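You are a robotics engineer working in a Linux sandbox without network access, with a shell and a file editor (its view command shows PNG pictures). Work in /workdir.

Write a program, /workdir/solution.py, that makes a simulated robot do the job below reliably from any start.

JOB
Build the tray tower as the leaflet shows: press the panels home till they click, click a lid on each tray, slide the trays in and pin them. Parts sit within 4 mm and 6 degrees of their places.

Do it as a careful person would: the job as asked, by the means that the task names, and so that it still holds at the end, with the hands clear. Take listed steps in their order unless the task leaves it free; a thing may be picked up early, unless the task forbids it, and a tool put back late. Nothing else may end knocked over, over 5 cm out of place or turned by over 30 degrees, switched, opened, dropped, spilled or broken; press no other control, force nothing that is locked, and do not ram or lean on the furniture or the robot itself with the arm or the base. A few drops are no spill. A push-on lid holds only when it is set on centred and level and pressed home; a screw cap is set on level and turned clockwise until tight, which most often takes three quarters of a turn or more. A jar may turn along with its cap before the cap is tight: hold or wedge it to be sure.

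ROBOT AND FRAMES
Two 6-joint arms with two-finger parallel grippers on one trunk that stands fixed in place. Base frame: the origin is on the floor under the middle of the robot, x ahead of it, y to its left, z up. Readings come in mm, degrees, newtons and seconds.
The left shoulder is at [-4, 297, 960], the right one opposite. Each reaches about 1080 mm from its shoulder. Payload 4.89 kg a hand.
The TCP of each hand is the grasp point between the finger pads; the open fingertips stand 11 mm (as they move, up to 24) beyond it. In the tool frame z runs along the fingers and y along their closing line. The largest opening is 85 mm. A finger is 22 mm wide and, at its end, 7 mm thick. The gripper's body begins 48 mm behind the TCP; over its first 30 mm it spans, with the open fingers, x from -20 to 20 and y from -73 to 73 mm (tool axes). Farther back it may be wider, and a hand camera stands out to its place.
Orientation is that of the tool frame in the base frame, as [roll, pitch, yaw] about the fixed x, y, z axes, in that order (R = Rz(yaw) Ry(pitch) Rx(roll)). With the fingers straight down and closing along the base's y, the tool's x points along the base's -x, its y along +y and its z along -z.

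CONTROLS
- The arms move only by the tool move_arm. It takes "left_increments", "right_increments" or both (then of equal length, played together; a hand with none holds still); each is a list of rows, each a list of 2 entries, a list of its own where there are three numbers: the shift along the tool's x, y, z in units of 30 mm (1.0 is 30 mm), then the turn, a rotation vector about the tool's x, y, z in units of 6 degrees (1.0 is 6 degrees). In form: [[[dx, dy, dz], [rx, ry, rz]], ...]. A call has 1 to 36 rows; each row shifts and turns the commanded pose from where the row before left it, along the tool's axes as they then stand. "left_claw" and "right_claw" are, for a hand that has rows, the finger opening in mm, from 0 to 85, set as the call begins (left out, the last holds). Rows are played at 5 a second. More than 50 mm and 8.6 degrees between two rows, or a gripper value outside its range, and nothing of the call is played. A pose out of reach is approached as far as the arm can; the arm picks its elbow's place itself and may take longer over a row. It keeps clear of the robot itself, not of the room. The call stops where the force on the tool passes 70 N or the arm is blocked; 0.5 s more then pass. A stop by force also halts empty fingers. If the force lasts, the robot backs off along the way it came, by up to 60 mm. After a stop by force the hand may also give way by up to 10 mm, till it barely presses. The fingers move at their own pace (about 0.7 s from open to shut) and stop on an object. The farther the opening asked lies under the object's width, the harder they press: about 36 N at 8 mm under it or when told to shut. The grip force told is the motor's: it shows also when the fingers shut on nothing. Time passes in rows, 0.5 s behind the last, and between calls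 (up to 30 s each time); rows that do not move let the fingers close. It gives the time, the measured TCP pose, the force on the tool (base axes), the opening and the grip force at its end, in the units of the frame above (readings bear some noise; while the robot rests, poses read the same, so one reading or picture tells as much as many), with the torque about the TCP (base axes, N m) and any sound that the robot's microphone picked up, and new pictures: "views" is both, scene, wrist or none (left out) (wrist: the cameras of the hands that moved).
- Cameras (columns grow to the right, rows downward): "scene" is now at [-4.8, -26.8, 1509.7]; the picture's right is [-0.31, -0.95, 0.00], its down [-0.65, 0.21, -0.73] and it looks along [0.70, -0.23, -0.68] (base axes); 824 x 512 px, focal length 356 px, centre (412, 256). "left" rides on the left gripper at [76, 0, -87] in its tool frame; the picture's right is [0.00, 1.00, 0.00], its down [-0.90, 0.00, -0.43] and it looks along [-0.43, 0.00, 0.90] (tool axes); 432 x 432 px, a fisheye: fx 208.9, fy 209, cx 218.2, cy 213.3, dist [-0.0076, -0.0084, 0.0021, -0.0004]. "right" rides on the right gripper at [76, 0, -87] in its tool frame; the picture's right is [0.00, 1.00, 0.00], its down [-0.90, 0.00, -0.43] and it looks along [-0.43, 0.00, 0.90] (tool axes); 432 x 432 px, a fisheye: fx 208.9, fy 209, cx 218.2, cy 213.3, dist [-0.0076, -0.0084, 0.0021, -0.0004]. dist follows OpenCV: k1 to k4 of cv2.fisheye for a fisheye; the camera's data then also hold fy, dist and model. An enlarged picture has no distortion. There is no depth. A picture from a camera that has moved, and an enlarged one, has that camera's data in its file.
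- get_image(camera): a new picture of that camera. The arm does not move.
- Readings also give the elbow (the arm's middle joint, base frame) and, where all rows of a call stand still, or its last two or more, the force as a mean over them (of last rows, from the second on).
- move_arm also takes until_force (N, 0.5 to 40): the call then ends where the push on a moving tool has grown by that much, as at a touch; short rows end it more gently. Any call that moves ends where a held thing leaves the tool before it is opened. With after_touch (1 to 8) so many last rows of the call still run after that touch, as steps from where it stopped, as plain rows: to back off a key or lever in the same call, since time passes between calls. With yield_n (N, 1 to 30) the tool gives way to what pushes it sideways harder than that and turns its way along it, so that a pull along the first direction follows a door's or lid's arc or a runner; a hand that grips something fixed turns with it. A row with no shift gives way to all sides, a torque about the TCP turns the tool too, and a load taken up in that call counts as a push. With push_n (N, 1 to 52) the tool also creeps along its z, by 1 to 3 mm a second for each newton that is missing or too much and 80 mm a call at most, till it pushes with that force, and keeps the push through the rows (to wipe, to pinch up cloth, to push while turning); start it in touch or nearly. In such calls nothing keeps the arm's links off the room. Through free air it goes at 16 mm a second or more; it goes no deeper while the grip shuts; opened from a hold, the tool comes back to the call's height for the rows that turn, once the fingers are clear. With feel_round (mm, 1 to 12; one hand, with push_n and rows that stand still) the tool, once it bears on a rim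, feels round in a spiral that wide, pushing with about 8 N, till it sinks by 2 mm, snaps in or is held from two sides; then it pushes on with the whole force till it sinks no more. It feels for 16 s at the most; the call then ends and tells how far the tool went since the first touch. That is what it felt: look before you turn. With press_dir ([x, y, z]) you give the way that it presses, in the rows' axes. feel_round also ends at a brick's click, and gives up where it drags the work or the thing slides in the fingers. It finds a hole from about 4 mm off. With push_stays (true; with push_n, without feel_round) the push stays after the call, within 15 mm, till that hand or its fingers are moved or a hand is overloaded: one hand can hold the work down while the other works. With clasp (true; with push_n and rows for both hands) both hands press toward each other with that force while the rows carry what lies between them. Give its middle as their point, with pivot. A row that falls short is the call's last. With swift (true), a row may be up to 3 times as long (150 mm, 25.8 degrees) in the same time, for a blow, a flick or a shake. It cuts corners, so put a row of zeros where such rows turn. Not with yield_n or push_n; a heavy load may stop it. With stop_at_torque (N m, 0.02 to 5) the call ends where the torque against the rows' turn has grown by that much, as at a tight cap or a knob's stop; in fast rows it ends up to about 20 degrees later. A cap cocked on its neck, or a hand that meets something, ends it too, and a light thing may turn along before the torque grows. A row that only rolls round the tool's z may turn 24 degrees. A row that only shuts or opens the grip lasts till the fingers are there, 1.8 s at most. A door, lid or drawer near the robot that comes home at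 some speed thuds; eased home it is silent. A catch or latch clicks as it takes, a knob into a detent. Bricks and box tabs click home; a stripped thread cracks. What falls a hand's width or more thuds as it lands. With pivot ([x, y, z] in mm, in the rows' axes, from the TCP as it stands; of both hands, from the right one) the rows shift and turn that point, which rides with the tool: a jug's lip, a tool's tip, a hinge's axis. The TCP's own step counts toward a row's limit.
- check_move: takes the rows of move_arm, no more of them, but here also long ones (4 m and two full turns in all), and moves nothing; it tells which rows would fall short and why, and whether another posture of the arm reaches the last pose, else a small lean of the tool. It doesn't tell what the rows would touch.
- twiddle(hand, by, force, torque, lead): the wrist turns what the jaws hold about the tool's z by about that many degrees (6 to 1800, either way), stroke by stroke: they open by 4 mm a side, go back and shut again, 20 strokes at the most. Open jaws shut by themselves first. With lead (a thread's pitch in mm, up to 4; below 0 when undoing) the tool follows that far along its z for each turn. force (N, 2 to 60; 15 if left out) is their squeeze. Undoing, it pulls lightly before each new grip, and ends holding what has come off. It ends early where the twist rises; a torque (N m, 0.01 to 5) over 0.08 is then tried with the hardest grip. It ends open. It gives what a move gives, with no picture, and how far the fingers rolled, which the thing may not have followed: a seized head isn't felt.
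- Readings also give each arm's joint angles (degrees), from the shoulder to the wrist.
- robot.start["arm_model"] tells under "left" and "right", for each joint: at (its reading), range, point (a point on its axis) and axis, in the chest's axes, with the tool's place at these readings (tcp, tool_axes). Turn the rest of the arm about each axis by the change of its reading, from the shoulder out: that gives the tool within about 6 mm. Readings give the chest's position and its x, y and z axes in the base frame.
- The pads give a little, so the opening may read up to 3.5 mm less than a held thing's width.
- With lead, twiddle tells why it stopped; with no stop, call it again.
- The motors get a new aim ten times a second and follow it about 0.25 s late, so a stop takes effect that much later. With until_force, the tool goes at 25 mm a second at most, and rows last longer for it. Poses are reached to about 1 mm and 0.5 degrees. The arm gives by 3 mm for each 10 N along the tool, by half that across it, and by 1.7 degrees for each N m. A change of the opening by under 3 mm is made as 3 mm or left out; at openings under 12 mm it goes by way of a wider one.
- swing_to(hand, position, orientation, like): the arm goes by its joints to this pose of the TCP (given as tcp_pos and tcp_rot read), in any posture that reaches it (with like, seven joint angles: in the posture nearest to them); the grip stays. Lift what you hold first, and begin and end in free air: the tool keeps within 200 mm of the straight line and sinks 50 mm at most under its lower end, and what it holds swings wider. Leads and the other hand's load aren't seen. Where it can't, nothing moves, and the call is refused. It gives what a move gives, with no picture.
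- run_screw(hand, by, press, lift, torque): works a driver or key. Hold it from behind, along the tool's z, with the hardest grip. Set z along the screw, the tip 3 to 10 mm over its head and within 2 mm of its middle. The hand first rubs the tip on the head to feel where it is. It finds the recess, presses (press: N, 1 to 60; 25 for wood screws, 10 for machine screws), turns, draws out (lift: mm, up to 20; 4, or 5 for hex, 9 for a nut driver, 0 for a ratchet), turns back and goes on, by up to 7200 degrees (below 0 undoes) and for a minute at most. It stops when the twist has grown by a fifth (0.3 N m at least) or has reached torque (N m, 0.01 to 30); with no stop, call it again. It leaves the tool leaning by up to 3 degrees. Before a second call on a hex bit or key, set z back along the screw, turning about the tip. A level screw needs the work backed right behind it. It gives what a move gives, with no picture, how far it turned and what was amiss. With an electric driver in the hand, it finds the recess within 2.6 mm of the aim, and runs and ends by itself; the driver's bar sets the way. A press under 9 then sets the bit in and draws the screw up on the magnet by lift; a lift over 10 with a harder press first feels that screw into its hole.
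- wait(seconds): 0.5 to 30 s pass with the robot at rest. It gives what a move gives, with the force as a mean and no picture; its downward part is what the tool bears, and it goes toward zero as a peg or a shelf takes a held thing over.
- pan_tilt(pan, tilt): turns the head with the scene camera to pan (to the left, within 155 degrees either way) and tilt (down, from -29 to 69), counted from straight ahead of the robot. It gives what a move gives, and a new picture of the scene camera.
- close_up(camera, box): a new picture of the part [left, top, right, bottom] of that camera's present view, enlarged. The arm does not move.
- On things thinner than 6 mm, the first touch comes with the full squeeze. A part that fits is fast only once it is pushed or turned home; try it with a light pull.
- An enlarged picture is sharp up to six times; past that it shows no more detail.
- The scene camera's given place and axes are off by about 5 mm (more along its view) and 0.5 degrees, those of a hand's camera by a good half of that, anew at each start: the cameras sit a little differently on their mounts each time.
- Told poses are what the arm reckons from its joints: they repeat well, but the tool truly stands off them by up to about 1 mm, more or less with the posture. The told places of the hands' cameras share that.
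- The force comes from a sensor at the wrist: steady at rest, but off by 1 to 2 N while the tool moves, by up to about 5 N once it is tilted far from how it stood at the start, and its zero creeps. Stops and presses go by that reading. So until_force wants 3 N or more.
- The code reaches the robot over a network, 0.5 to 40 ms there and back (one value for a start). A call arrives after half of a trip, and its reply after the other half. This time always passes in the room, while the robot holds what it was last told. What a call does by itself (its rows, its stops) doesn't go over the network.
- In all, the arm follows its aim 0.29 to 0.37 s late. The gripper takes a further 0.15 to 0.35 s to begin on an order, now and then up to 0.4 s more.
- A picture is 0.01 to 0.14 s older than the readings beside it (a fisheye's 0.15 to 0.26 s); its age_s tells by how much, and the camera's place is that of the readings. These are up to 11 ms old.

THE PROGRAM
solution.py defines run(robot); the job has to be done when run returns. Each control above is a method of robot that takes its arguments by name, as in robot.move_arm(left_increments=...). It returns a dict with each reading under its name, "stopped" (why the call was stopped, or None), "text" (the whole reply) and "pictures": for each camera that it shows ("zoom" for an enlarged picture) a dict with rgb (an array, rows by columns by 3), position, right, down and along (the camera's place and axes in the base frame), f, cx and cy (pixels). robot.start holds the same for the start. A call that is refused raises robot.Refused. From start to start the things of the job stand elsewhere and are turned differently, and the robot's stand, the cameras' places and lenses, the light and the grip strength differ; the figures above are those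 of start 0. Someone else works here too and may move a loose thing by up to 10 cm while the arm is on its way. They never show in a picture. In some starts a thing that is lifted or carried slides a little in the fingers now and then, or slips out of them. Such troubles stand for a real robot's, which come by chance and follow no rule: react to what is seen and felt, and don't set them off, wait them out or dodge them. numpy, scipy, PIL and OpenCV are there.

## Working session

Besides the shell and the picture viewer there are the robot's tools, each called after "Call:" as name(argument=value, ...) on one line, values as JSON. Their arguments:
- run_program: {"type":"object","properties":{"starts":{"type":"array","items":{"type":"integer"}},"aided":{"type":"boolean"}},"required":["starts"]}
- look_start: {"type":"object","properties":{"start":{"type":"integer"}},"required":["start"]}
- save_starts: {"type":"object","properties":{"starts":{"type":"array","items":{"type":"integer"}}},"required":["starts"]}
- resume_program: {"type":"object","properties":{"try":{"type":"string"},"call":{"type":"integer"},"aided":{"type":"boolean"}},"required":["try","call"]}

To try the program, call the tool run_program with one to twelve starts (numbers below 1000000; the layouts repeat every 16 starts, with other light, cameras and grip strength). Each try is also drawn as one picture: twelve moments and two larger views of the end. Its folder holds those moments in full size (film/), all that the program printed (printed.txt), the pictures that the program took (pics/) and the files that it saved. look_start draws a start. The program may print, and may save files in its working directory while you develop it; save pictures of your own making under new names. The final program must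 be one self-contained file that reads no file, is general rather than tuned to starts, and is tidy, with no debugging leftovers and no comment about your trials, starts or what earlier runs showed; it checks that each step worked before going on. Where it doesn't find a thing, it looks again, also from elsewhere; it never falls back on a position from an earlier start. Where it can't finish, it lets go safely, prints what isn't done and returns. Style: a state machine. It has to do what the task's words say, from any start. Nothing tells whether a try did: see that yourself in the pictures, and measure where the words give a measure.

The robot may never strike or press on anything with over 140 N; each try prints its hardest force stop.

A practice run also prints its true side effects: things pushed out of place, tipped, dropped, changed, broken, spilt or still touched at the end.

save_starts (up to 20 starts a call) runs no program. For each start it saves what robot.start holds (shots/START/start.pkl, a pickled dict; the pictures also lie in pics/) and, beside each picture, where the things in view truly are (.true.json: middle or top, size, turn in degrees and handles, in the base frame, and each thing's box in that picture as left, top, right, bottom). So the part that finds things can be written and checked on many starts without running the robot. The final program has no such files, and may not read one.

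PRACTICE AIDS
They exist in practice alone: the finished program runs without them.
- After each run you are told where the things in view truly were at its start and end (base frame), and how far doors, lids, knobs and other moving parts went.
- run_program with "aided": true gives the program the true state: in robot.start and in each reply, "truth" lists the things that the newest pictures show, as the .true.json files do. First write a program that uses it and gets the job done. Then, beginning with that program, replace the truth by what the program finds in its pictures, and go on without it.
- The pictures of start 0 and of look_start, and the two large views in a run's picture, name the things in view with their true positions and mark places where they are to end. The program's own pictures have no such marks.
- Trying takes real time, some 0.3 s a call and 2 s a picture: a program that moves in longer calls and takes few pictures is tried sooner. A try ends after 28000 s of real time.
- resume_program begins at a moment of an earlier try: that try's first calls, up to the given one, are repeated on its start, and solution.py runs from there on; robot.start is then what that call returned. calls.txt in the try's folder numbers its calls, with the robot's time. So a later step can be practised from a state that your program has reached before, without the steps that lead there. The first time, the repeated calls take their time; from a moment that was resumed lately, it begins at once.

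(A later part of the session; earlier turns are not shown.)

```bash
cd /workdir && diff -ru src_ctx10 src
```

```text
diff -ru src_ctx10/b_parts.py src/b_parts.py
--- src_ctx10/b_parts.py	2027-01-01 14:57:23.499587160 +0000
+++ src/b_parts.py	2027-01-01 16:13:01.666025297 +0000
@@ -143,6 +143,7 @@
     for xs, ys in ((around(0, 15.4), around(48.5, 3.4)), (around(PANEL_X, 3.4), around(0, 15.4)),
                    (around(-PANEL_X, 3.4), around(0, 15.4))):
         shape.rectangle(xs, ys, TOP_PLATE, "white", sense=-1)
+        shape.rectangle(xs, ys, 0, "white", face=-UP, sense=-1)
     shape.solid(Box((-7, 7), (-22, 22), (TOP_PLATE, TOP_HEIGHT)))
     return shape.done()
 
diff -ru src_ctx10/g_plan.py src/g_plan.py
--- src_ctx10/g_plan.py	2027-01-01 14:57:23.499603130 +0000
+++ src/g_plan.py	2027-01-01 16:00:09.393849826 +0000
@@ -28,7 +28,7 @@
 LONGEST_SEARCH = 45.0   # seconds spent on looking for a free spot
 FACING = -90.0      # on the table, the heading of a tray or the tower whose front is toward the robot
 
-Grasp = namedtuple("Grasp", "tool lean width opening cost askew pinch", defaults=(False, (0, 0, 10)))
+Grasp = namedtuple("Grasp", "tool lean width opening cost askew pinch tipped", defaults=(False, (0, 0, 10), None))
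 Move = namedtuple("Move", "thing seat hand grasp")
 
 
@@ -75,6 +75,29 @@
             + lying_grasps(foot_width, 2.4, np.max, -3.5, (75,), 5))
 
 
+def tipping_grasp(yaw, far, tilt, tips, width, cost):
+    """A grasp of an overturned part that cannot lay it flat, but can stand it on its far edge at the tilt.
+
+    The far edge and the pose of the fingertips are given in the part's frame, turned by the yaw.
+    """
+    side = turn("z", yaw)
+    return Grasp(side @ tips @ shift(z=-fingertip(width)), 90, width, width + 17, cost, askew=True,
+                 tipped=side @ shift(x=far) @ turn("y", tilt) @ shift(x=-far) @ inv(side))
+
+
+def rim_grasps(yaw, near, far, thickness):
+    """Pinches through the thickness of a part's near rim. Fingers that lean turn the part as they shut."""
+    return [tipping_grasp(yaw, far, 50 - lean, shift(near + 14, 0, thickness / 2) @ turn("z", skew)
+                          @ turn("y", 90 + lean) @ turn("z", roll), thickness, 8 + abs(skew) / 15 + abs(lean) / 4)
+            for lean, skew, roll in itertools.product((0, 20, -20, -32), (0, 20, -20, 40, -40), (90, -90))]
+
+
+def under_grasps(yaw, along, far, width):
+    """Pinches across a part that lies upside down, with the fingers slanting toward its far end."""
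+    return [tipping_grasp(yaw, far, min(70, 120 - lean), shift(along, 0, 12 - 11 * np.sin(np.radians(lean)))
+                          @ turn("y", lean), width, 10) for lean in (45, 55, 65)]
+
+
 ACROSS, LENGTHWISE = (90, -90), (0, 180)
 GRASPS = {
     **dict.fromkeys(PANELS, grasps_at((0, 0, PANEL_HEIGHT - 22), ACROSS, PANEL_THICKNESS, 24, 0, (0, 10, 20, 30, 40))
@@ -90,6 +113,12 @@
     "teal": tab_grasps(74),
     "pin": lying_grasps(18, 6, np.mean, PIN_LENGTH - PIN_HEAD / 2, (35, 45, 55, 90))
            + [grasp for height in (90, 50) for grasp in lying_grasps(6, 3.5, np.mean, height, (45, 90), 4)],
+    "top": [grasp for yaw, near, far in ((0, -42, 42), (180, -42, 42), (90, -45, 54), (-90, -54, 45))
+            for grasp in rim_grasps(yaw, near, far, TOP_PLATE)],
+    "lid": [grasp for yaw in LENGTHWISE for grasp in rim_grasps(yaw, -27, 27, LID_PLATE)]
+           + [grasp for yaw in ACROSS for grasp in under_grasps(yaw, -20, 44, 54)],
+    **dict.fromkeys(TRAYS, rim_grasps(0, -27, 27, 15) + rim_grasps(180, -27, 27, 15)
+                    + under_grasps(90, -56, 44, 26) + under_grasps(90, -20, 44, 54) + under_grasps(-90, -20, 74, 54)),
 }
 TRAY_GRASPS = (grasps_at((0, -65, 2), ACROSS, 26, 40, 1, LEANS + (15, 25, 35))
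                + grasps_at((0, 0, 3), ACROSS, 54, 68) + grasps_at((0, 25, 3), ACROSS, 54, 68, 1))
@@ -150,8 +179,11 @@
         return self.frame @ shift(*off) @ self.offset
 
 
-def table_seat(place):
-    return Seat(None, place, [(0, 0, 35)], State.LAY)
+def table_seat(place, grasp):
+    if grasp.tipped is None:
+        return Seat(None, place, [(0, 0, 35)], State.LAY)
+    place = place @ grasp.tipped
+    return Seat(None, place, [(0, 0, 35)], State.LAY, -HOVER * (place @ grasp.tool)[:3, 2])
 
 
 def lid_seats(tray):
@@ -224,6 +256,7 @@
         options = [(grasp.cost + 0.004 * grasp.lean ** 2 * (action is State.PRESS) + 3 * (hand is not self.favourite)
                     + 2 * (not hand.calibrated) + 4 * self.failures[thing, hand, grasp.tool.tobytes()], hand, grasp)
                    for hand in self.hands if hand.usable for grasp in grasps_of(thing)
+                   if action is State.LAY or grasp.tipped is None
                    if action is not State.PRESS or (abs(grasp.lean) <= steepest and not grasp.askew)]
         return sorted(options, key=lambda option: option[0])
 
@@ -293,9 +326,9 @@
         for place in itertools.islice(self.free_spots(thing, FACING), 800 if holds else 0):
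             if time.process_time() > deadline:
                 break
-            seat = table_seat(place)
-            move = next((Move(thing, seat, hand, grasp) for _, _, hand, grasp in holds[:10]
-                         if self.seat_margin(hand, thing, grasp, seat) >= least + 2), None)
+            moves = (Move(thing, table_seat(place, grasp), hand, grasp) for _, _, hand, grasp in holds[:10])
+            move = next((move for move in moves
+                         if self.seat_margin(move.hand, thing, move.grasp, move.seat) >= least + 2), None)
             if move:
                 with thing.imagined(place):
                     good = suits()
@@ -365,8 +398,8 @@
         thing, _, hand, grasp = move
         grasp = grasp._replace(tool=inv(thing.offset))
         spots = self.free_spots(thing, heading(inv(self.room.table.place) @ thing.place))
-        return next((seat for seat in itertools.chain(self.homes(thing), map(table_seat, itertools.islice(spots, 200)))
-                     if self.seat_margin(hand, thing, grasp, seat) >= 0), None)
+        seats = itertools.chain(self.homes(thing), (table_seat(spot, grasp) for spot in itertools.islice(spots, 200)))
+        return next((seat for seat in seats if self.seat_margin(hand, thing, grasp, seat) >= 0), None)
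 
     def next_move(self, name):
         """The next move toward fitting the named part, or None if there is none."""
diff -ru src_ctx10/h_eyes.py src/h_eyes.py
--- src_ctx10/h_eyes.py	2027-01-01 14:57:23.499454280 +0000
+++ src/h_eyes.py	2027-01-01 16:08:48.005231135 +0000
@@ -238,10 +238,18 @@
         starts = [place @ body @ flip @ inv(body) for place in places for flip in FLIPS]
         fits = [Fit(thing.members(), start, pictures[0], [play] * 6, blockers, start @ body, pictures[1:])
                 for start in starts if thing.kind not in PANELS or slant(start) < 150]
-        gaps = Boxes(blockers).clearance(np.array([apply(fit.place, [thing.shape.middle]) for fit in fits]))
         debug("anyhow", thing.name, sorted([(round(fit.agreement, 2), fit.count, i) for i, fit in enumerate(fits)], key=lambda t: -t[1] * (t[0] - .5))[:5])
-        return max((fit for fit, gap in zip(fits, gaps) if gap > 0 and fit.count > 60), default=None,
-                   key=lambda fit: fit.count * (fit.agreement - 0.5 - 0.0003 * difference(thing.last, fit.place)[1]))
+
+        def gap(fit, points):
+            return Boxes(blockers).clearance(apply(fit.place, points)[None])[0]
+
+        def mark(fit):
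+            afloat = min(apply(fit.place, thing.wire())[:, 2].min() - TABLE_HEIGHT, gap(fit, thing.wire()))
+            turned = difference(thing.last, fit.place)[1]
+            return fit.count * (fit.agreement - 0.5 - 0.0003 * turned - 0.012 * np.clip(afloat - 1, 0, 12))
+
+        return max((fit for fit in fits if fit.count > 60 and gap(fit, [thing.shape.middle]) > 0), key=mark,
+                   default=None)
 
     def likely_places(self, thing, pictures):
         """Where a fallen thing may be: where its colours show, under where it was, in its holder or in the tower."""
diff -ru src_ctx10/i_builder.py src/i_builder.py
--- src_ctx10/i_builder.py	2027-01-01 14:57:23.499618470 +0000
+++ src/i_builder.py	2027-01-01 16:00:09.394027706 +0000
@@ -117,7 +117,8 @@
 
     def holding(self):
         grasp, gap = self.move.grasp, self.hand.gap
-        return 8 < gap < grasp.opening - 3 if grasp.askew else max(1.2, grasp.width - 5) < gap < grasp.width + 3
+        least = max(1.2, grasp.width - 5)
+        return min(least, 8) < gap < grasp.opening - 3 if grasp.askew else least < gap < grasp.width + 3
 
     def check_hold(self):
         if not self.holding():
@@ -372,13 +373,13 @@
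 
     def lay(self):
         """Lowers the thing until the table or its holder bears it."""
-        thing, seat, hand, _ = self.move
+        thing, seat, hand, grasp = self.move
         self.retreat = self.tool_at(seat.lead_in[0])
         if seat.parent:
             self.enter()
         else:
             hand.settle(self.tool_at((0, 0, 20)), thing.offset[:3, 3])
-        if not self.set_down():
+        if not self.set_down() and grasp.tipped is None:
             self.misses = MOST_MISSES
             raise Setback(f"the {thing.name} does not come to rest where it is put down")
         return State.RELEASE
@@ -396,7 +397,10 @@
 
     def check(self):
         """Looks whether the thing has stayed where it was let go."""
-        thing, seat, hand, _ = self.move
+        thing, seat, hand, grasp = self.move
+        if grasp.tipped is not None:   # it has toppled from its edge and has to be found anew
+            thing.go_missing()
+            return State.RECOVER
         if seat.action is State.SLIDE:
             picture = self.eyes.tower_picture(hand)
             self.confirm(thing.root, picture)
```

```bash
cd /workdir && cat src/g_plan.py
```

```text
# ---------------------------------------------------------------- choosing grasps and places

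class State(Enum):
    SURVEY = auto()
    SEARCH = auto()
    PLAN = auto()
    PICK = auto()
    CARRY = auto()
    PRESS = auto()
    SLIDE = auto()
    THREAD = auto()
    LAY = auto()
    RELEASE = auto()
    CHECK = auto()
    RECOVER = auto()
    FINISH = auto()
    DONE = auto()


HOVER = 55.0        # the height over a grasp from which the hand looks, and to which it lifts
AMPLE = 14.0        # more room than this makes a move no better
LEASTS = (4, 0, -2)   # the room to spare that is asked of a move, as long as there is such a move
LEANS = (0, 10, -10, 20, -20, 30, -30, 40, -40)
TRAY_ENTRY = -100.0
TRAY_WAY_OUT = (0, -30, 35)
LONGEST_SEARCH = 45.0   # seconds spent on looking for a free spot
FACING = -90.0      # on the table, the heading of a tray or the tower whose front is toward the robot

Grasp = namedtuple("Grasp", "tool lean width opening cost askew pinch tipped", defaults=(False, (0, 0, 10), None))
Move = namedtuple("Move", "thing seat hand grasp")


def grasps_at(spot, yaws, width, opening, cost=0.0, leans=LEANS, askew=False):
    """Tool poses in a part's frame that pinch it at the spot, with the pads' lowest corner at the spot's height."""
    def tool(yaw, lean):
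        tips = shift(np.clip(0.24 * lean, -7, 7), 0, 11 * abs(np.sin(np.radians(lean))))
        return shift(*spot) @ turn("z", yaw) @ tips @ pointing(0, lean) @ shift(z=-fingertip(width))

    return [Grasp(tool(yaw, lean), lean, width, opening, cost + max(0.1 * lean, -0.15 * lean), askew)
            for yaw in yaws for lean in leans]


def knob_grasps(height, width, length):
    """Pinches of an oblong knob. Those askew may turn the part; they only serve to fetch it from a corner."""
    spot = (0, 0, height)
    return (grasps_at(spot, ACROSS, width, width + 17) + grasps_at(spot, LENGTHWISE, length, length + 17, 2)
            + grasps_at(spot, (70, 110, -70, -110), width, width + 26, 9, LEANS[3:], askew=True)
            + grasps_at(spot, (20, 160, -20, -160), length, length + 17, 11, LEANS[3:], askew=True))


def lying_grasps(width, depth, align, height, angles, cost=0.0):
    """Pinches across the y of a part that lies on either side, with the fingers at the angles to its z.

    The pads reach depth under its middle. Of the heights at which they meet it, align picks the one that is height.
    """
    pad = gripper_boxes(width)[0].wire(0.25) * (1, 0, 1)
    grasps = []
    for side, roll, angle in itertools.product((0, 180), (0, 180), angles):
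        tool = pointing(0, -angle) @ turn("z", roll)
        tool = shift(x=-depth - apply(tool, pad)[:, 0].min()) @ tool
        meeting = pad[apply(tool, pad)[:, 0] < depth + 0.6]
        tool = turn("z", side) @ shift(z=height - align(apply(tool, meeting)[:, 2])) @ tool
        grasps.append(Grasp(tool, angle, width, min(width + 14, OPEN), cost + 3 * (not roll),
                            pinch=meeting.mean(axis=0)))
    return grasps


def tab_grasps(foot_width):
    """Pinches of a lying panel's tabs, close to its shoulders."""
    return (lying_grasps(30, 2.4, np.min, PANEL_HEIGHT + 0.6, (30, 37, 45), 6)
            + lying_grasps(30, 2.4, np.min, PANEL_HEIGHT + 1.2, (90, 105), 5)
            + lying_grasps(foot_width, 2.4, np.max, -1.8, (90, 105, 135, 145), 4)
            + lying_grasps(foot_width, 2.4, np.max, -3.5, (75,), 5))


def tipping_grasp(yaw, far, tilt, tips, width, cost):
    """A grasp of an overturned part that cannot lay it flat, but can stand it on its far edge at the tilt.

    The far edge and the pose of the fingertips are given in the part's frame, turned by the yaw.
    """
    side = turn("z", yaw)
    return Grasp(side @ tips @ shift(z=-fingertip(width)), 90, width, width + 17, cost, askew=True,
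                 tipped=side @ shift(x=far) @ turn("y", tilt) @ shift(x=-far) @ inv(side))


def rim_grasps(yaw, near, far, thickness):
    """Pinches through the thickness of a part's near rim. Fingers that lean turn the part as they shut."""
    return [tipping_grasp(yaw, far, 50 - lean, shift(near + 14, 0, thickness / 2) @ turn("z", skew)
                          @ turn("y", 90 + lean) @ turn("z", roll), thickness, 8 + abs(skew) / 15 + abs(lean) / 4)
            for lean, skew, roll in itertools.product((0, 20, -20, -32), (0, 20, -20, 40, -40), (90, -90))]


def under_grasps(yaw, along, far, width):
    """Pinches across a part that lies upside down, with the fingers slanting toward its far end."""
    return [tipping_grasp(yaw, far, min(70, 120 - lean), shift(along, 0, 12 - 11 * np.sin(np.radians(lean)))
                          @ turn("y", lean), width, 10) for lean in (45, 55, 65)]


ACROSS, LENGTHWISE = (90, -90), (0, 180)
GRASPS = {
    **dict.fromkeys(PANELS, grasps_at((0, 0, PANEL_HEIGHT - 22), ACROSS, PANEL_THICKNESS, 24, 0, (0, 10, 20, 30, 40))
                    + grasps_at((0, 0, PANEL_HEIGHT - 22), ACROSS, PANEL_THICKNESS, 24, 4, (-10, -20, -30, -40))),
    "top": knob_grasps(TOP_PLATE + 3, 14, 44),
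    "lid": knob_grasps(LID_PLATE + 1.3, 12, 36),
    "pin": grasps_at((0, 0, PIN_LENGTH - PIN_HEAD + 2), range(0, 360, 30), 18, 38),
}
LYING_GRASPS = {
    "back": [grasp for height in (105, 70, 35) for grasp in lying_grasps(68, 2.4, np.mean, height, (35, 45, 55, 90))]
            + tab_grasps(40),
    "purple": tab_grasps(60),
    "teal": tab_grasps(74),
    "pin": lying_grasps(18, 6, np.mean, PIN_LENGTH - PIN_HEAD / 2, (35, 45, 55, 90))
           + [grasp for height in (90, 50) for grasp in lying_grasps(6, 3.5, np.mean, height, (45, 90), 4)],
    "top": [grasp for yaw, near, far in ((0, -42, 42), (180, -42, 42), (90, -45, 54), (-90, -54, 45))
            for grasp in rim_grasps(yaw, near, far, TOP_PLATE)],
    "lid": [grasp for yaw in LENGTHWISE for grasp in rim_grasps(yaw, -27, 27, LID_PLATE)]
           + [grasp for yaw in ACROSS for grasp in under_grasps(yaw, -20, 44, 54)],
    **dict.fromkeys(TRAYS, rim_grasps(0, -27, 27, 15) + rim_grasps(180, -27, 27, 15)
                    + under_grasps(90, -56, 44, 26) + under_grasps(90, -20, 44, 54) + under_grasps(-90, -20, 74, 54)),
}
TRAY_GRASPS = (grasps_at((0, -65, 2), ACROSS, 26, 40, 1, LEANS + (15, 25, 35))
               + grasps_at((0, 0, 3), ACROSS, 54, 68) + grasps_at((0, 25, 3), ACROSS, 54, 68, 1))
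OPEN_TRAY_GRASPS = (grasps_at((0, -57.5, 4.5), LENGTHWISE, 33, 48, 2) + grasps_at((0, 42.5, 4.5), LENGTHWISE, 3, 20, 6)
                    + grasps_at((25.5, 0, 4.5), ACROSS, 3, 20, 6) + grasps_at((-25.5, 0, 4.5), ACROSS, 3, 20, 6))


def grasps_of(thing):
    """The ways to hold a part. A closed tray can be lifted by its lid, and the base by its top or else by a panel."""
    handles = ([child for child in thing.children if child.kind in ("lid", "top")]
               or [child for child in thing.children if child.fitted])
    riders = [grasp._replace(tool=child.offset @ grasp.tool, cost=grasp.cost + 1)
              for child in handles for grasp in GRASPS[child.kind] if not grasp.askew]
    grasps = TRAY_GRASPS + (riders or OPEN_TRAY_GRASPS) if thing.kind in TRAYS else GRASPS.get(thing.kind, riders)
    if thing.fallen:
        return [grasp for grasp in grasps + LYING_GRASPS.get(thing.kind, [])
                if (thing.place @ grasp.tool)[2, 2] < -0.45]
    return grasps


def in_tower(thing):
    return thing.kind in TRAYS and isinstance(thing.parent, Thing)


def approach(thing, grasp):
    """The shift from which a hand comes to a thing: from above, but from the front to a tray in the tower."""
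    if thing.fallen:
        return -HOVER * (thing.place @ grasp.tool)[:3, 2]
    return thing.parent.place[:3, :3] @ TRAY_WAY_OUT if in_tower(thing) else HOVER * UP


def lift(thing):
    """The shift that takes a thing clear of what it rests in."""
    if in_tower(thing):
        return thing.parent.place[:3, :3] @ (0, TRAY_ENTRY - 12, 2)
    return HOVER * (thing.place[:3, 2] if slant(thing.place) < 30 else UP)


def resting(thing):
    """How a part rests on a level plane: upright, but a panel or the pin on the side that is now its lower one."""
    if thing.kind not in HOLDERS:
        return EYE
    lying = turn("y", -90 if thing.place[2, 0] > 0 else 90) @ shift(*-thing.shape.middle)
    return shift(z=-apply(lying, thing.shape.wire)[:, 2].min()) @ lying


class Seat:
    """Where a part is to go: a pose on its parent (None: on the table), and the shifts that lead there."""

    def __init__(self, parent, offset, lead_in, action, way_out=(0, 0, HOVER)):
        self.parent, self.offset, self.lead_in, self.action, self.way_out = parent, offset, lead_in, action, way_out

    @property
    def frame(self):
        return EYE if self.parent is None else self.parent.place

    def place(self, off=(0, 0, 0)):
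        return self.frame @ shift(*off) @ self.offset


def table_seat(place, grasp):
    if grasp.tipped is None:
        return Seat(None, place, [(0, 0, 35)], State.LAY)
    place = place @ grasp.tipped
    return Seat(None, place, [(0, 0, 35)], State.LAY, -HOVER * (place @ grasp.tool)[:3, 2])


def lid_seats(tray):
    return [Seat(tray, ON_TRAY @ turn("z", yaw), [(0, 0, 45), (0, 0, 9)], State.PRESS) for yaw in (0, 180)]


def holder_seats(holder, kind):
    yaws, lead_in = (range(0, 360, 30), (70, 47)) if kind == "pin" else ((0, 180), (45, 17))
    return [Seat(holder, IN_HOLDER[kind] @ turn("z", yaw), [(0, 0, z) for z in lead_in], State.LAY) for yaw in yaws]


def tower_seats(base, kind):
    offset = IN_TOWER[kind]
    if kind in TRAYS:
        return [Seat(base, offset, [(0, TRAY_ENTRY - 12, 45), (0, TRAY_ENTRY, 7)], State.SLIDE, TRAY_WAY_OUT)]
    if kind == "pin":
        return [Seat(base, offset @ turn("z", yaw), [(0, 0, 140)], State.THREAD, (0, -10, HOVER))
                for yaw in range(0, 360, 30)]
    if kind == "top":
        return [Seat(base, offset, [(0, 0, 45), (0, 0, 13)], State.PRESS)]
    if kind == "back":
        return [Seat(base, offset, [(0, 0, 45), (0, 0, 17)], State.PRESS)]
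    return [Seat(base, offset, [(0, -16, 45), (0, -3, 17)], State.PRESS)]


class Planner:
    """Chooses the next part to move, the hand, the grasp and the seat."""

    def __init__(self, room, parts, hands):
        self.room, self.parts, self.hands = room, parts, hands
        self.base = parts["base"]
        self.favourite = None
        self.failures = Counter()
        self.seat_margins = {}   # those worked out for the move that is being chosen

    def note_failure(self, move):
        self.failures[move.thing, move.hand, move.grasp.tool.tobytes()] += 1

    def forget_failure(self, move):
        self.failures[move.thing, move.hand, move.grasp.tool.tobytes()] -= 1

    def bed(self, thing):
        """The things that a fallen one may rest on, so that the hand has to come close to them."""
        return [other for other in self.room.things if thing.fallen and not other.root.doubt]

    def pick_margin(self, hand, thing, grasp):
        tools = [shift(*way) @ thing.place @ grasp.tool for way in np.linspace(0, approach(thing, grasp), 4)]
        return self.room.margin(hand, tools, grasp.opening, ignore=[thing],
                                beside=self.bed(thing) + thing.root.family())

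    def seat_margin(self, hand, thing, grasp, seat):
        stops = list(seat.lead_in) + [np.array(seat.lead_in[-1]) / 2, (0, 0, 0)]
        beside = seat.parent.root.family() if seat.parent else self.bed(thing)
        margin = self.room.margin(hand, [seat.place(off) @ grasp.tool for off in stops], grasp.width,
                                  (thing, inv(grasp.tool)), beside=beside)
        if margin < LEASTS[-1]:
            return margin
        leaving = [seat.place(off) @ grasp.tool for off in ((0, 0, 0), seat.way_out)]
        return min(margin, self.room.margin(hand, leaving, grasp.width + 10, ignore=thing.family(), beside=beside))

    def known_seat_margin(self, hand, thing, grasp, seat):
        scene = tuple(other.offset.tobytes() for other in self.room.standing() if other is not thing)
        key = hand, thing, grasp.tool.tobytes(), seat.offset.tobytes(), scene
        if key not in self.seat_margins:
            self.seat_margins[key] = self.seat_margin(hand, thing, grasp, seat)
        return self.seat_margins[key]

    def holds(self, thing, action, steepest=90):
        """Each hand and grasp with its cost, the cheapest first. Pressing is best done upright."""
        options = [(grasp.cost + 0.004 * grasp.lean ** 2 * (action is State.PRESS) + 3 * (hand is not self.favourite)
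                    + 2 * (not hand.calibrated) + 4 * self.failures[thing, hand, grasp.tool.tobytes()], hand, grasp)
                   for hand in self.hands if hand.usable for grasp in grasps_of(thing)
                   if action is State.LAY or grasp.tipped is None
                   if action is not State.PRESS or (abs(grasp.lean) <= steepest and not grasp.askew)]
        return sorted(options, key=lambda option: option[0])

    def has_way(self, move):
        thing, seat, hand, grasp = move
        over, before = shift(*lift(thing)) @ thing.place @ grasp.tool, seat.place(seat.lead_in[0]) @ grasp.tool
        return self.room.route(hand, over, before, grasp.width, (thing, inv(grasp.tool))) is not None

    def direct(self, things, seats, least, steepest=90):
        """The best move that takes one of the things straight to one of the seats, or None."""
        best, best_mark = None, -np.inf
        options = [hold + (thing,) for thing in things for hold in self.holds(thing, seats[0].action, steepest)]
        for cost, hand, grasp, thing in sorted(options, key=lambda option: option[0]):
            for seat in seats:
                needed = max(least, best_mark + cost + 0.01)
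                if needed > AMPLE:
                    return best
                margin = min(self.known_seat_margin(hand, thing, grasp, seat), AMPLE)
                if margin >= needed:
                    margin = min(margin, self.pick_margin(hand, thing, grasp))
                    if margin >= needed and self.has_way(Move(thing, seat, hand, grasp)):
                        best, best_mark = Move(thing, seat, hand, grasp), margin - cost
        return best

    def can_seat(self, thing, seats, least, steepest=90):
        """Whether some hand could put the thing into one of the seats, were it holding it."""
        return any(self.known_seat_margin(hand, thing, grasp, seat) >= least
                   for _, hand, grasp in self.holds(thing, seats[0].action, steepest) for seat in seats)

    def can_pick(self, things, least):
        return any(self.pick_margin(hand, thing, grasp) >= least
                   for thing in things for _, hand, grasp in self.holds(thing, State.LAY))

    def free_spots(self, thing, best_yaw):
        """Poses that keep clear of the table's edges and of all other things, the nearest first.

        They are on the table; but a part that lies flat may also go on top of the rack or the base.
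        """
        table, lying = self.room.table.place, thing.kind in HOLDERS
        x, y, _ = apply(inv(table), thing.place[:3, 3])
        spacing, clearance = (20, 7) if lying or thing is self.base else (40, 16)
        steps = spacing * np.arange(-16, 17)
        spots = sorted(itertools.product(steps, steps, range(-180, 180, 30)),
                       key=lambda spot: np.hypot(*spot[:2]) + abs(spot[2]) * (not lying))
        others, attitude = self.room.boxes(thing.family()), resting(thing)
        solids, centres = Boxes(others), np.array([[box.frame[:3, 3] for box in others]])
        decks = [deck.boxes()[0] for deck in (self.parts["rack"], self.base) if deck.known and thing.kind in PANELS]
        for dx, dy, yaw in spots:
            spot = table @ flat(x + dx, y + dy, 0, best_yaw + yaw)
            height = max([0] + [2 * deck.half[2] for deck in decks
                                if np.all(np.abs(apply(inv(deck.frame), spot[:3, 3])[:2]) < deck.half[:2] - 36)])
            spot = shift(z=height) @ spot @ attitude
            points = apply(inv(table) @ spot, thing.shape.wire)
            if points[:, :2].min() < 20 or points[:, 0].max() > 480 or points[:, 1].max() > TABLE_SIZE[1] - 20:
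                continue
            own = Boxes(box.placed(spot) for box in thing.shape.boxes)
            if (solids.clearance(apply(shift(z=clearance * bool(height)) @ table, points)[None])[0] > clearance - 0.5
                    and own.clearance(centres)[0] > 1):
                yield spot

    def relocation(self, thing, least, suits):
        """A move to a free spot on the table at which suits() holds, or None."""
        holds = [(self.pick_margin(hand, thing, grasp), cost, hand, grasp)
                 for cost, hand, grasp in self.holds(thing, State.LAY)]
        holds = sorted((hold for hold in holds if hold[0] >= least), key=lambda hold: hold[1] - min(hold[0], AMPLE))
        deadline = time.process_time() + LONGEST_SEARCH
        for place in itertools.islice(self.free_spots(thing, FACING), 800 if holds else 0):
            if time.process_time() > deadline:
                break
            moves = (Move(thing, table_seat(place, grasp), hand, grasp) for _, _, hand, grasp in holds[:10])
            move = next((move for move in moves
                         if self.seat_margin(move.hand, thing, move.grasp, move.seat) >= least + 2), None)
            if move:
                with thing.imagined(place):
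                    good = suits()
                if good and self.has_way(move):
                    return move
        return None

    def stands_well(self, thing, least):
        """Whether a tray can go straight into the tower, or the tower can take all that is still out."""
        if thing.kind in TRAYS:
            return self.direct([thing], tower_seats(self.base, thing.kind), least) is not None
        return thing is not self.base or not self.parts["top"].fitted or all(
            self.can_seat(self.parts[name], tower_seats(self.base, name), least)
            for name in TRAYS + ("pin",) if not self.parts[name].fitted)

    def clearings(self, things, least):
        """Moves that take a neighbour out of the way of the hand that is to pick up one of the things."""
        for other in self.room.standing():
            if other not in things and grasps_of(other):
                with other.imagined(shift(z=-TABLE_HEIGHT)):
                    helps = self.can_pick(things, least + 4)
                if helps:
                    yield self.relocation(other, least, lambda: self.can_pick(things, least + 4)
                                          and self.stands_well(other, least + 2))

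    def options(self, things, seats, least):
        """Moves toward getting one of the things into a seat, the plainest first; None for each that fails."""
        host, roomy, steepest = seats[0].parent, least + 2, 20 if least > 0 else 40
        if not self.stands_well(self.base, least):
            yield self.relocation(self.base, least, lambda: self.stands_well(self.base, least + 6))
        yield self.direct(things, seats, least, steepest=30 if least > 0 else 90)
        if not self.can_pick(things, least):
            yield from self.clearings(things, least)
        elif things[0].parent is not None:
            yield self.relocation(host, least, lambda: self.direct(things, seats, roomy, steepest))
        elif self.can_seat(things[0], seats, roomy, steepest):
            for thing in things:
                yield self.relocation(thing, least, lambda: self.direct([thing], seats, roomy, steepest))
        else:
            if not self.can_pick([host], least):
                yield from self.clearings([host], least)
            yield self.relocation(host, least, lambda: self.can_seat(things[0], seats, least + 6, steepest)
                                  and self.stands_well(host, roomy))

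    def homes(self, thing):
        """The seats in the holder that a part came from, if it has one."""
        holder = self.parts.get(HOLDERS.get(thing.kind))
        return holder_seats(holder, thing.kind) if holder and holder.known else []

    def rescues(self, thing, seats, least):
        """Moves that take a fallen thing to one of the seats, to its holder, or to where it lies better."""
        homes = self.homes(thing)
        if thing.kind in PANELS:   # turned round in the rack, it may be hard to get into the tower
            goals = [goal for goal in (seats, homes[:1], homes[1:] * (least <= 0)) if goal]
        else:
            goals = [goal for goal in (seats, homes) if goal]
        for goal in goals:
            yield self.direct([thing], goal, least)
        if self.can_pick([thing], least):
            yield self.relocation(thing, least, lambda: thing.kind not in HOLDERS
                                  or any(self.direct([thing], goal, least + 2) for goal in goals))
        else:
            yield from self.clearings([thing], least)

    def put_away(self, move):
        """A seat for the held thing that is no step forward: its holder, or a free spot on the table."""
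        thing, _, hand, grasp = move
        grasp = grasp._replace(tool=inv(thing.offset))
        spots = self.free_spots(thing, heading(inv(self.room.table.place) @ thing.place))
        seats = itertools.chain(self.homes(thing), (table_seat(spot, grasp) for spot in itertools.islice(spots, 200)))
        return next((seat for seat in seats if self.seat_margin(hand, thing, grasp, seat) >= 0), None)

    def next_move(self, name):
        """The next move toward fitting the named part, or None if there is none."""
        part, self.seat_margins = self.parts[name], {}
        things, seats = [part], tower_seats(self.base, name)
        if name in TRAYS and not part.children:
            things, seats = [thing for thing in self.room.standing() if thing.kind == "lid"], lid_seats(part)
        ready = seats[0].parent.known and not seats[0].parent.fallen
        searches = [self.rescues(thing, seats if ready and thing in things else [], least)
                    for thing in self.room.fallen() for least in LEASTS]
        things = [thing for thing in things if thing.known and not thing.fallen]
        searches += [self.options(things, seats, least) for least in LEASTS if ready and things]
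        return next(filter(None, itertools.chain(*searches)), None)
```

```bash
cd /workdir && cat src/i_builder.py
```

```text
# ---------------------------------------------------------------- the state machine

STEPS = PANELS + ("top",) + TRAYS + ("pin",)
HARDEST_PRESS = 56.0
MOST_TRIES = 24   # moves and setbacks for one step of the leaflet
MOST_MISSES = 3   # failed tries at a seat, before the thing is put down and taken anew
PROBES = ((0, 0), (1.3, 0), (-1.3, 0), (0, 1.1), (0, -1.1), (2.6, 0), (-2.6, 0), (0, 2.2), (0, -2.2), (4, 0), (-4, 0))


def make_parts():
    """All things, in the order in which they are best looked for."""
    parts = {name: Thing(name) for name in ("rack", "block") + TRAYS + ("leaflet", "base", "top") + PANELS + ("pin",)}
    parts.update({f"lid {number}": Thing(f"lid {number}", "lid") for number in range(1, len(TRAYS) + 1)})
    for name, offset in IN_HOLDER.items():
        parts[name].put(offset, parts[HOLDERS[name]])
    return parts


class Builder:
    """Each state is a method that does one step, checks it and returns the next state, or raises a Setback."""

    def __init__(self, robot):
        self.link = Link(robot)
        self.parts = make_parts()
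        self.room = Room(list(self.parts.values()))
        self.hands = [Hand(name, self.link, self.room) for name in HANDS]
        for hand, other in zip(self.hands, reversed(self.hands)):
            hand.other = other
        self.eyes = Eyes(self.link, self.room, self.parts, self.hands)
        self.planner = Planner(self.room, self.parts, self.hands)
        self.hand = None       # the one at work; the other rests
        self.move = None
        self.retreat = None    # where the hand backs off to if the present step fails
        self.focus = None      # where the present step takes place
        self.misses = 0        # failed tries at the seat with the present hold
        self.tries = Counter()

    def run(self):
        state = State.SURVEY
        while state is not State.DONE:
            try:
                debug("--", state.name, self.link.reading["clock"])
                state = getattr(self, state.name.lower())()
            except Exception as setback:   # whatever went wrong, the hand has to let go safely and get clear
                print(f"{state.name.lower()}: {setback}")
                debug(*([] if isinstance(setback, Setback) else ["CRASH", __import__("traceback").format_exc()]))
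                if isinstance(setback, NoWay):
                    self.room.bumps.clear()
                state = self.after_setback(state)
        undone = [name for name in STEPS if not self.parts[name].fitted]
        print("Not done: " + ", ".join(undone) if undone else "The tray tower is built and pinned.")

    def step(self):
        """The part that the leaflet asks for next."""
        return next((name for name in STEPS if not self.parts[name].fitted), None)

    def after_setback(self, state):
        task = "finish" if state is State.FINISH else "survey" if state is State.SURVEY else self.step()
        self.tries[task] += 1
        if task == "finish":
            return State.FINISH if self.tries[task] < 3 else State.DONE
        if task == "survey":
            return State.SURVEY if self.tries[task] < 5 else State.DONE
        return State.RECOVER if self.tries[task] < MOST_TRIES else State.FINISH

    # ---- helpers

    def lost(self):
        return [thing.name for thing in self.room.missing() if thing.kind != "leaflet"]

    def look_round(self, point):
        self.eyes.look_over(self.hand, point)
        if self.hand.calibrated and any(thing.kind in LOOSE and thing.losses for thing in self.room.missing()):
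            self.eyes.hunt(self.hand, point)
            self.eyes.look_over(self.hand, point)

    def choose_rest(self, hand):
        """Parks the hand where it hides the least of the table from the head."""
        table, area = self.room.table.place, self.eyes.work_area()
        side = np.sign(hand.foot[1])
        view = copy.copy(self.eyes.scene_lens)

        def hiding(tool):
            view.boxes, view.balls = [], hand.balls(tool)
            return view.hidden(area).mean() - 0.0002 * side * apply(inv(table), tool[:3, 3])[1]

        rests = [flat(*hand.foot[:2], height, heading(table) + side * swing) @ shift(x=out) @ pointing(0)
                 for swing in range(-40, 70, 8) for out, height in ((380, 1180), (320, 1130))]
        for tool in sorted(rests, key=hiding):
            if self.room.margin(hand, [tool], OPEN) > 12:
                with suppress(NoWay):
                    hand.travel(tool)
                    return tool
        return hand.aim

    def park(self, hand):
        if difference(hand.aim, hand.rest)[0] > 10:
            hand.travel(hand.rest)

    def take_up(self, hand):
        """Makes this the hand at work."""
        self.park(hand.other)
        self.hand = self.planner.favourite = hand
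        if not hand.calibrated:
            self.eyes.calibrate(hand)

    def tool_at(self, off=(0, 0, 0)):
        """The tool pose that puts the held thing this far from its seat."""
        return self.move.seat.place(off) @ inv(self.move.thing.offset)

    def gone_in(self):
        """How far the held thing is from its seat, along the seat's axes."""
        seat = self.move.seat
        return (self.move.thing.place[:3, 3] - seat.place()[:3, 3]) @ seat.frame[:3, :3]

    def holding(self):
        grasp, gap = self.move.grasp, self.hand.gap
        least = max(1.2, grasp.width - 5)
        return min(least, 8) < gap < grasp.opening - 3 if grasp.askew else least < gap < grasp.width + 3

    def check_hold(self):
        if not self.holding():
            raise Setback(f"the {self.move.thing.name} is not held as it should be")

    def confirm(self, thing, picture, refine=True):
        """Makes sure that the place of a thing is known exactly."""
        if self.eyes.locate(thing, picture, refine=refine) in (Sight.GONE, Sight.DOUBTFUL):
            self.focus = thing.place[:3, 3]
            thing.go_missing()
            raise Setback(f"the {thing.name} is not where it was")
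        if thing.doubt > 2 * EXACT:
            raise Setback(f"the {thing.name} does not show well")

    def look_down_at(self, thing):
        """Measures a thing from just over it, together with what it stands in or on."""
        root = thing.root
        picture = self.hand.picture(apply(root.place, root.wire()))
        if root.kind in HOLDERS.values():
            self.eyes.check_holder(root, picture, thing)
        if not thing.known:
            raise Setback(f"the {thing.name} does not stand in its holder")
        self.confirm(root, picture)

    def look_at_seat(self, refine):
        """Measures the held thing and what it is to go on, in one picture."""
        thing, seat, hand, _ = self.move
        self.check_hold()
        host = seat.parent and seat.parent.root
        picture = hand.picture(np.vstack([apply(each.place, each.wire()) for each in (thing, host) if each]))
        if self.eyes.see_load(hand, picture) in (Sight.GONE, Sight.DOUBTFUL) and seat.action is not State.LAY:
            raise self.miss("does not sit in the fingers as it should")
        if host and seat.action is not State.SLIDE:
            self.confirm(host, picture, refine)

    def miss(self, what):
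        self.misses += 1
        return Setback(f"the {self.move.thing.name} {what}")

    def probes(self):
        """Shifts round the seat, first along the way in which the fingers hold the thing least surely."""
        ways = unit(self.hand.aim[:3, :2].T * (1, 1, 0)) @ self.move.seat.frame[:3, :3]
        return np.array(PROBES) @ ways

    def lower(self, depth, step):
        """Lowers the held thing to this height over its seat. Tells whether something bore it before."""
        unloaded = self.hand.force
        while self.gone_in()[2] > depth:
            self.hand.slide_by((0, 0, -np.clip(self.gone_in()[2] + 0.5, step, 4.5)), 1.5)
            debug("down", self.gone_in(), self.hand.force - unloaded)
            self.check_hold()
            if (self.hand.force - unloaded)[2] > 2.5:
                return self.gone_in()[2] > depth
        return False

    def enter(self):
        """Brings the held thing past the rim of its seat, or else to where it has sunk the deepest."""
        thing, seat, hand, _ = self.move
        over, heights, clicks = seat.lead_in[-1][2] - 2, [], self.link.clicks
        for probe in self.probes():
            hand.settle(self.tool_at(probe + (0, 0, over)), thing.offset[:3, 3])
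            if not self.lower(max(over - 8, over / 2), 2) or self.link.clicks > clicks:
                return
            heights.append((self.gone_in()[2] + 0.2 * np.linalg.norm(probe), tuple(probe)))
            hand.slide_by((0, 0, over - self.gone_in()[2] + 1), 3)
        hand.settle(self.tool_at(np.add(min(heights)[1], (0, 0, over))), thing.offset[:3, 3])

    def set_down(self):
        """Lowers the held thing until something bears it. Tells whether that is its seat."""
        return self.lower(-18, 1.5) and self.gone_in()[2] < 6

    # ---- states

    def survey(self):
        """Finds the table, takes the arms out of the head's view and looks for all things."""
        tries = self.tries["survey"]
        first = self.link.robot.start
        if tries:
            pan, tilt = first["head pan, tilt"]
            first = self.link.call("pan_tilt", pan=pan + (12, -12, 25, -25)[tries - 1], tilt=tilt)
        self.eyes.find_table(first["pictures"]["scene"])
        rests = [self.choose_rest(hand) for hand in self.hands]
        self.eyes.find_table(self.link.picture("scene", None, None))
        self.eyes.scan_scene()
        for hand, rest in zip(self.hands, rests):
            hand.rests_at(rest)
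        middle = apply(self.room.table.place, (200, 330, 0))
        self.hand = self.planner.favourite = min(self.hands, key=lambda hand: np.linalg.norm(hand.foot - middle))
        return State.SEARCH

    def search(self):
        """Looks for what is missing from ever new places, then measures what only the head has seen."""
        if not self.hand.usable:
            self.take_up(self.hand.other)
        hand = self.hand
        if self.focus is not None:
            self.look_round(self.focus)
        if self.lost():
            if not hand.load:
                self.park(hand)
            self.eyes.scan_scene()
        for spot in itertools.product((170, 380), (400, 180, 650), [0]):
            if self.lost():
                self.look_round(apply(self.room.table.place, spot))
        if self.parts["base"].known:
            self.take_up(hand)
        for thing in self.room.standing():
            if thing.known and thing.doubt > HAND_DOUBT and not hand.load:
                self.eyes.look_over(hand, thing.place[:3, 3])
        if self.lost() and not self.room.fallen():
            raise Setback("cannot find: " + ", ".join(self.lost()))
        return State.PLAN

    def plan(self):
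        """Chooses the next move; with a thing in hand, whether to go on with it or to put it away."""
        if self.hand.load:
            thing, seat, hand, grasp = self.move
            grasp = grasp._replace(tool=inv(thing.offset))
            if self.misses >= MOST_MISSES or self.planner.seat_margin(hand, thing, grasp, seat) < LEASTS[-1] - 1:
                self.planner.note_failure(self.move)
                self.move = self.move._replace(seat=self.planner.put_away(self.move) or seat)
                self.misses = 0
            return State.CARRY
        if self.lost() and not self.room.fallen():
            return State.SEARCH
        self.tries[self.step()] += 1
        if self.step() is None or self.tries[self.step()] > MOST_TRIES:
            return State.FINISH
        move = self.planner.next_move(self.step())
        if move is None:
            raise Setback(f"no hand gets at the {self.step()} part")
        debug("move", move.thing.name, move.seat.parent and move.seat.parent.name, move.hand.name, move.grasp[1:],
              self.planner.pick_margin(move.hand, move.thing, move.grasp), self.planner.seat_margin(move.hand, move.thing, move.grasp, move.seat))
        self.take_up(move.hand)
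        self.move, self.misses = move, 0
        return State.PICK

    def pick(self):
        """Looks at the thing from just over it, takes it and lifts it."""
        thing, _, hand, grasp = self.move
        expected = thing.place
        self.focus = expected[:3, 3]
        self.planner.note_failure(self.move)
        if in_tower(thing):
            self.confirm(thing.root, self.eyes.tower_picture(hand))
        hand.travel(shift(*approach(thing, grasp)) @ thing.place @ grasp.tool, grasp.opening)
        if not in_tower(thing):
            self.look_down_at(thing)
        distance, angle = difference(expected, thing.place)
        if distance > 25 or angle > 15:
            self.planner.forget_failure(self.move)
            return State.PLAN
        if self.planner.pick_margin(hand, thing, grasp) < LEASTS[-1] - 1:
            return State.PLAN
        tool, way_in, way_out = thing.place @ grasp.tool, approach(thing, grasp), lift(thing)
        self.retreat = shift(*way_in) @ tool
        hand.play(line(hand.aim, self.retreat, 10) + line(self.retreat, shift(*0.64 * way_in) @ tool, 10), still=0)
        if hand.play(line(hand.aim, tool, 5), until_force=8):
            raise Setback(f"the fingers meet something on their way down to the {thing.name}")
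        hand.settle(tool, (0, 0, 0))
        hand.play([], gap=0, free=False)
        debug("grip", hand.gap, hand.force)
        self.check_hold()
        x, _, z, _, tilt, _ = to_twist(inv(tool) @ hand.place)
        thing.put(inv(grasp.tool @ from_twist(np.array([x, 0, z, 0, tilt, 0]))), hand)
        hand.load, hand.pinch, thing.losses, self.retreat = thing, grasp.pinch, 0, None
        if hand.slide_by(way_out, 8):
            raise Setback(f"the {thing.name} does not come up")
        debug("lift", hand.gap, hand.force)
        self.check_hold()
        self.planner.forget_failure(self.move)
        return State.CARRY

    def carry(self):
        """Brings the thing up to its seat, looking at both on the way."""
        thing, seat, hand, grasp = self.move
        self.focus = seat.place()[:3, 3]
        if thing.fallen:
            hand.rise(160)
            self.check_hold()
            thing.fallen = thing.kind not in PANELS or grasp.width > PANEL_THICKNESS
        if thing.fallen:
            self.eyes.see_load(hand, hand.picture(), droop=48)
        picture = None
        if seat.action is State.SLIDE:
            picture = self.eyes.tower_picture(hand)
        elif seat.parent and seat.parent.kind in TRAYS:
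            picture = self.eyes.tray_picture(hand, seat.parent, heading(self.tool_at()) + 180)
        if picture:
            self.confirm(seat.parent, picture)
        hand.travel(self.tool_at(seat.lead_in[0]))
        self.look_at_seat(refine=not picture)
        for off in seat.lead_in[1:]:
            self.retreat = self.tool_at(seat.lead_in[0])
            if hand.play(line(hand.aim, self.retreat, 10) + line(self.retreat, self.tool_at(off), 8)):
                raise Setback(f"the {thing.name} does not get to its seat")
            self.look_at_seat(refine=False)
        return seat.action

    def press(self):
        """Sets the thing into its seat and presses, step by step, until it clicks."""
        thing, _, hand, _ = self.move
        clicks, unloaded, touch = self.link.clicks, hand.force, None
        self.enter()
        while self.link.clicks == clicks:
            height, push = self.gone_in()[2], np.linalg.norm(hand.force - unloaded)
            debug("press", self.gone_in(), hand.force - unloaded, hand.gap)
            if touch is None and push > 10:
                touch = height
            slid = touch is not None and height < touch - 4
            if slid or push > (HARDEST_PRESS if height < 8 else 25) or height < -18:
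                if slid:
                    thing.put(inv(hand.place) @ shift(z=touch - 1 - height) @ thing.place, hand)
                if thing.kind == "back" and self.gone_in()[2] < 4:   # its faces look alike; only one way round clicks
                    thing.put(thing.offset @ turn("z", 180), hand)
                raise self.miss("slides in the fingers as it is pressed" if slid else "does not click home")
            hand.slide_by((0, 0, -np.clip(height - 2, 3, 5)), 1.5)
            self.check_hold()
        debug("home", self.gone_in(), hand.force - unloaded)
        return State.RELEASE

    def slide(self):
        """Slides the tray along its rails until it meets the back."""
        thing, seat, hand, _ = self.move
        base = seat.parent
        hand.settle(self.tool_at(seat.lead_in[-1]), apply(thing.offset, (0, 44, 0)))
        self.retreat = self.tool_at((0, TRAY_ENTRY - 12, 4))
        for along, height in ((TRAY_ENTRY + 20, 7), (TRAY_ENTRY + 36, 2.5), (2.5, 1.5)):
            stopped = hand.slide_by(base.place[:3, :3] @ ((0, along, height) - self.gone_in()), 5, until_force=7)
            debug("slide", self.gone_in(), hand.force @ base.place[:3, :3], stopped)
            self.check_hold()
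            if (stopped and self.gone_in()[1] < -2) or (along == TRAY_ENTRY + 36 and self.eyes.tower_gives_way(hand)):
                raise self.miss("tray catches in the tower")
        if not self.set_down():
            raise self.miss("tray does not come to lie on its rails")
        return State.RELEASE

    def thread(self):
        """Lowers the pin through the handles, feeling round where it catches."""
        thing, seat, hand, _ = self.move
        hand.settle(self.tool_at((0, 0, 130)), thing.offset[:3, 3])
        self.retreat = self.tool_at(seat.lead_in[0])
        for probe in self.probes():
            if probe.any():
                hand.play(line(hand.aim, self.tool_at(probe + (0, 0, self.gone_in()[2] + 4)), 2), free=False)
            hand.slide_by((0, 0, -self.gone_in()[2] - 3), 4, until_force=6)
            debug("thread", self.gone_in(), hand.force)
            self.check_hold()
            if self.gone_in()[2] < 3:
                return State.RELEASE
        raise self.miss("does not go through the handles")

    def lay(self):
        """Lowers the thing until the table or its holder bears it."""
        thing, seat, hand, grasp = self.move
        self.retreat = self.tool_at(seat.lead_in[0])
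        if seat.parent:
            self.enter()
        else:
            hand.settle(self.tool_at((0, 0, 20)), thing.offset[:3, 3])
        if not self.set_down() and grasp.tipped is None:
            self.misses = MOST_MISSES
            raise Setback(f"the {thing.name} does not come to rest where it is put down")
        return State.RELEASE

    def release(self):
        """Eases off, opens and draws the hand clear."""
        thing, seat, hand, _ = self.move
        hand.play(line(hand.aim, hand.place, 5), free=False)
        hand.play([], gap=hand.gap + 10, free=False)
        thing.fallen = seat.parent is None and thing.kind in HOLDERS
        thing.put(seat.offset if seat.parent else thing.place if thing.fallen else levelled(thing.place), seat.parent)
        hand.load, self.retreat = None, None
        hand.play(line(hand.aim, shift(*(seat.frame[:3, :3] @ seat.way_out)) @ hand.aim, 10))
        return State.CHECK

    def check(self):
        """Looks whether the thing has stayed where it was let go."""
        thing, seat, hand, grasp = self.move
        if grasp.tipped is not None:   # it has toppled from its edge and has to be found anew
            thing.go_missing()
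            return State.RECOVER
        if seat.action is State.SLIDE:
            picture = self.eyes.tower_picture(hand)
            self.confirm(thing.root, picture)
            self.eyes.see_tray(thing, picture)
            if thing.offset[1, 3] < seat.offset[1, 3] - 2:
                raise Setback(f"the {thing.name} tray stands out of the tower")
            thing.fitted = True
        elif thing.fallen:
            thing.last = thing.place
            self.eyes.examine(hand, thing)
        else:
            thing.fitted = seat.parent is self.parts["base"]
            self.look_down_at(thing)
        return State.PLAN

    def recover(self):
        """Backs the hand off and takes stock of what it holds."""
        hand, retreat = self.hand, self.retreat
        self.retreat = None
        if hand.load and not self.holding():
            self.focus = hand.load.place[:3, 3]
            hand.load.go_missing()
            hand.load = None
        if self.move and not hand.load:
            hand.play([], gap=max(self.move.grasp.opening, hand.gap + 8), free=False)
        if retreat is not None:
            hand.play(line(hand.aim, retreat, 8))
        if hand.load and 0 < self.misses < MOST_MISSES and not self.room.missing():
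            return State.PLAN
        hand.rise(200)
        return State.SEARCH

    def finish(self):
        """Puts down what the hand may still hold, and takes the hands clear."""
        hand = self.hand
        if self.retreat is not None:
            self.recover()
        if hand.load:
            seat = self.planner.put_away(self.move)
            if seat is None:
                raise Setback(f"there is no place to put the {hand.load.name} down")
            self.move = self.move._replace(seat=seat)
            self.carry()
            self.lay()
            self.release()
        self.park(hand)
        return State.DONE


def run(robot):
    Builder(robot).run()
```

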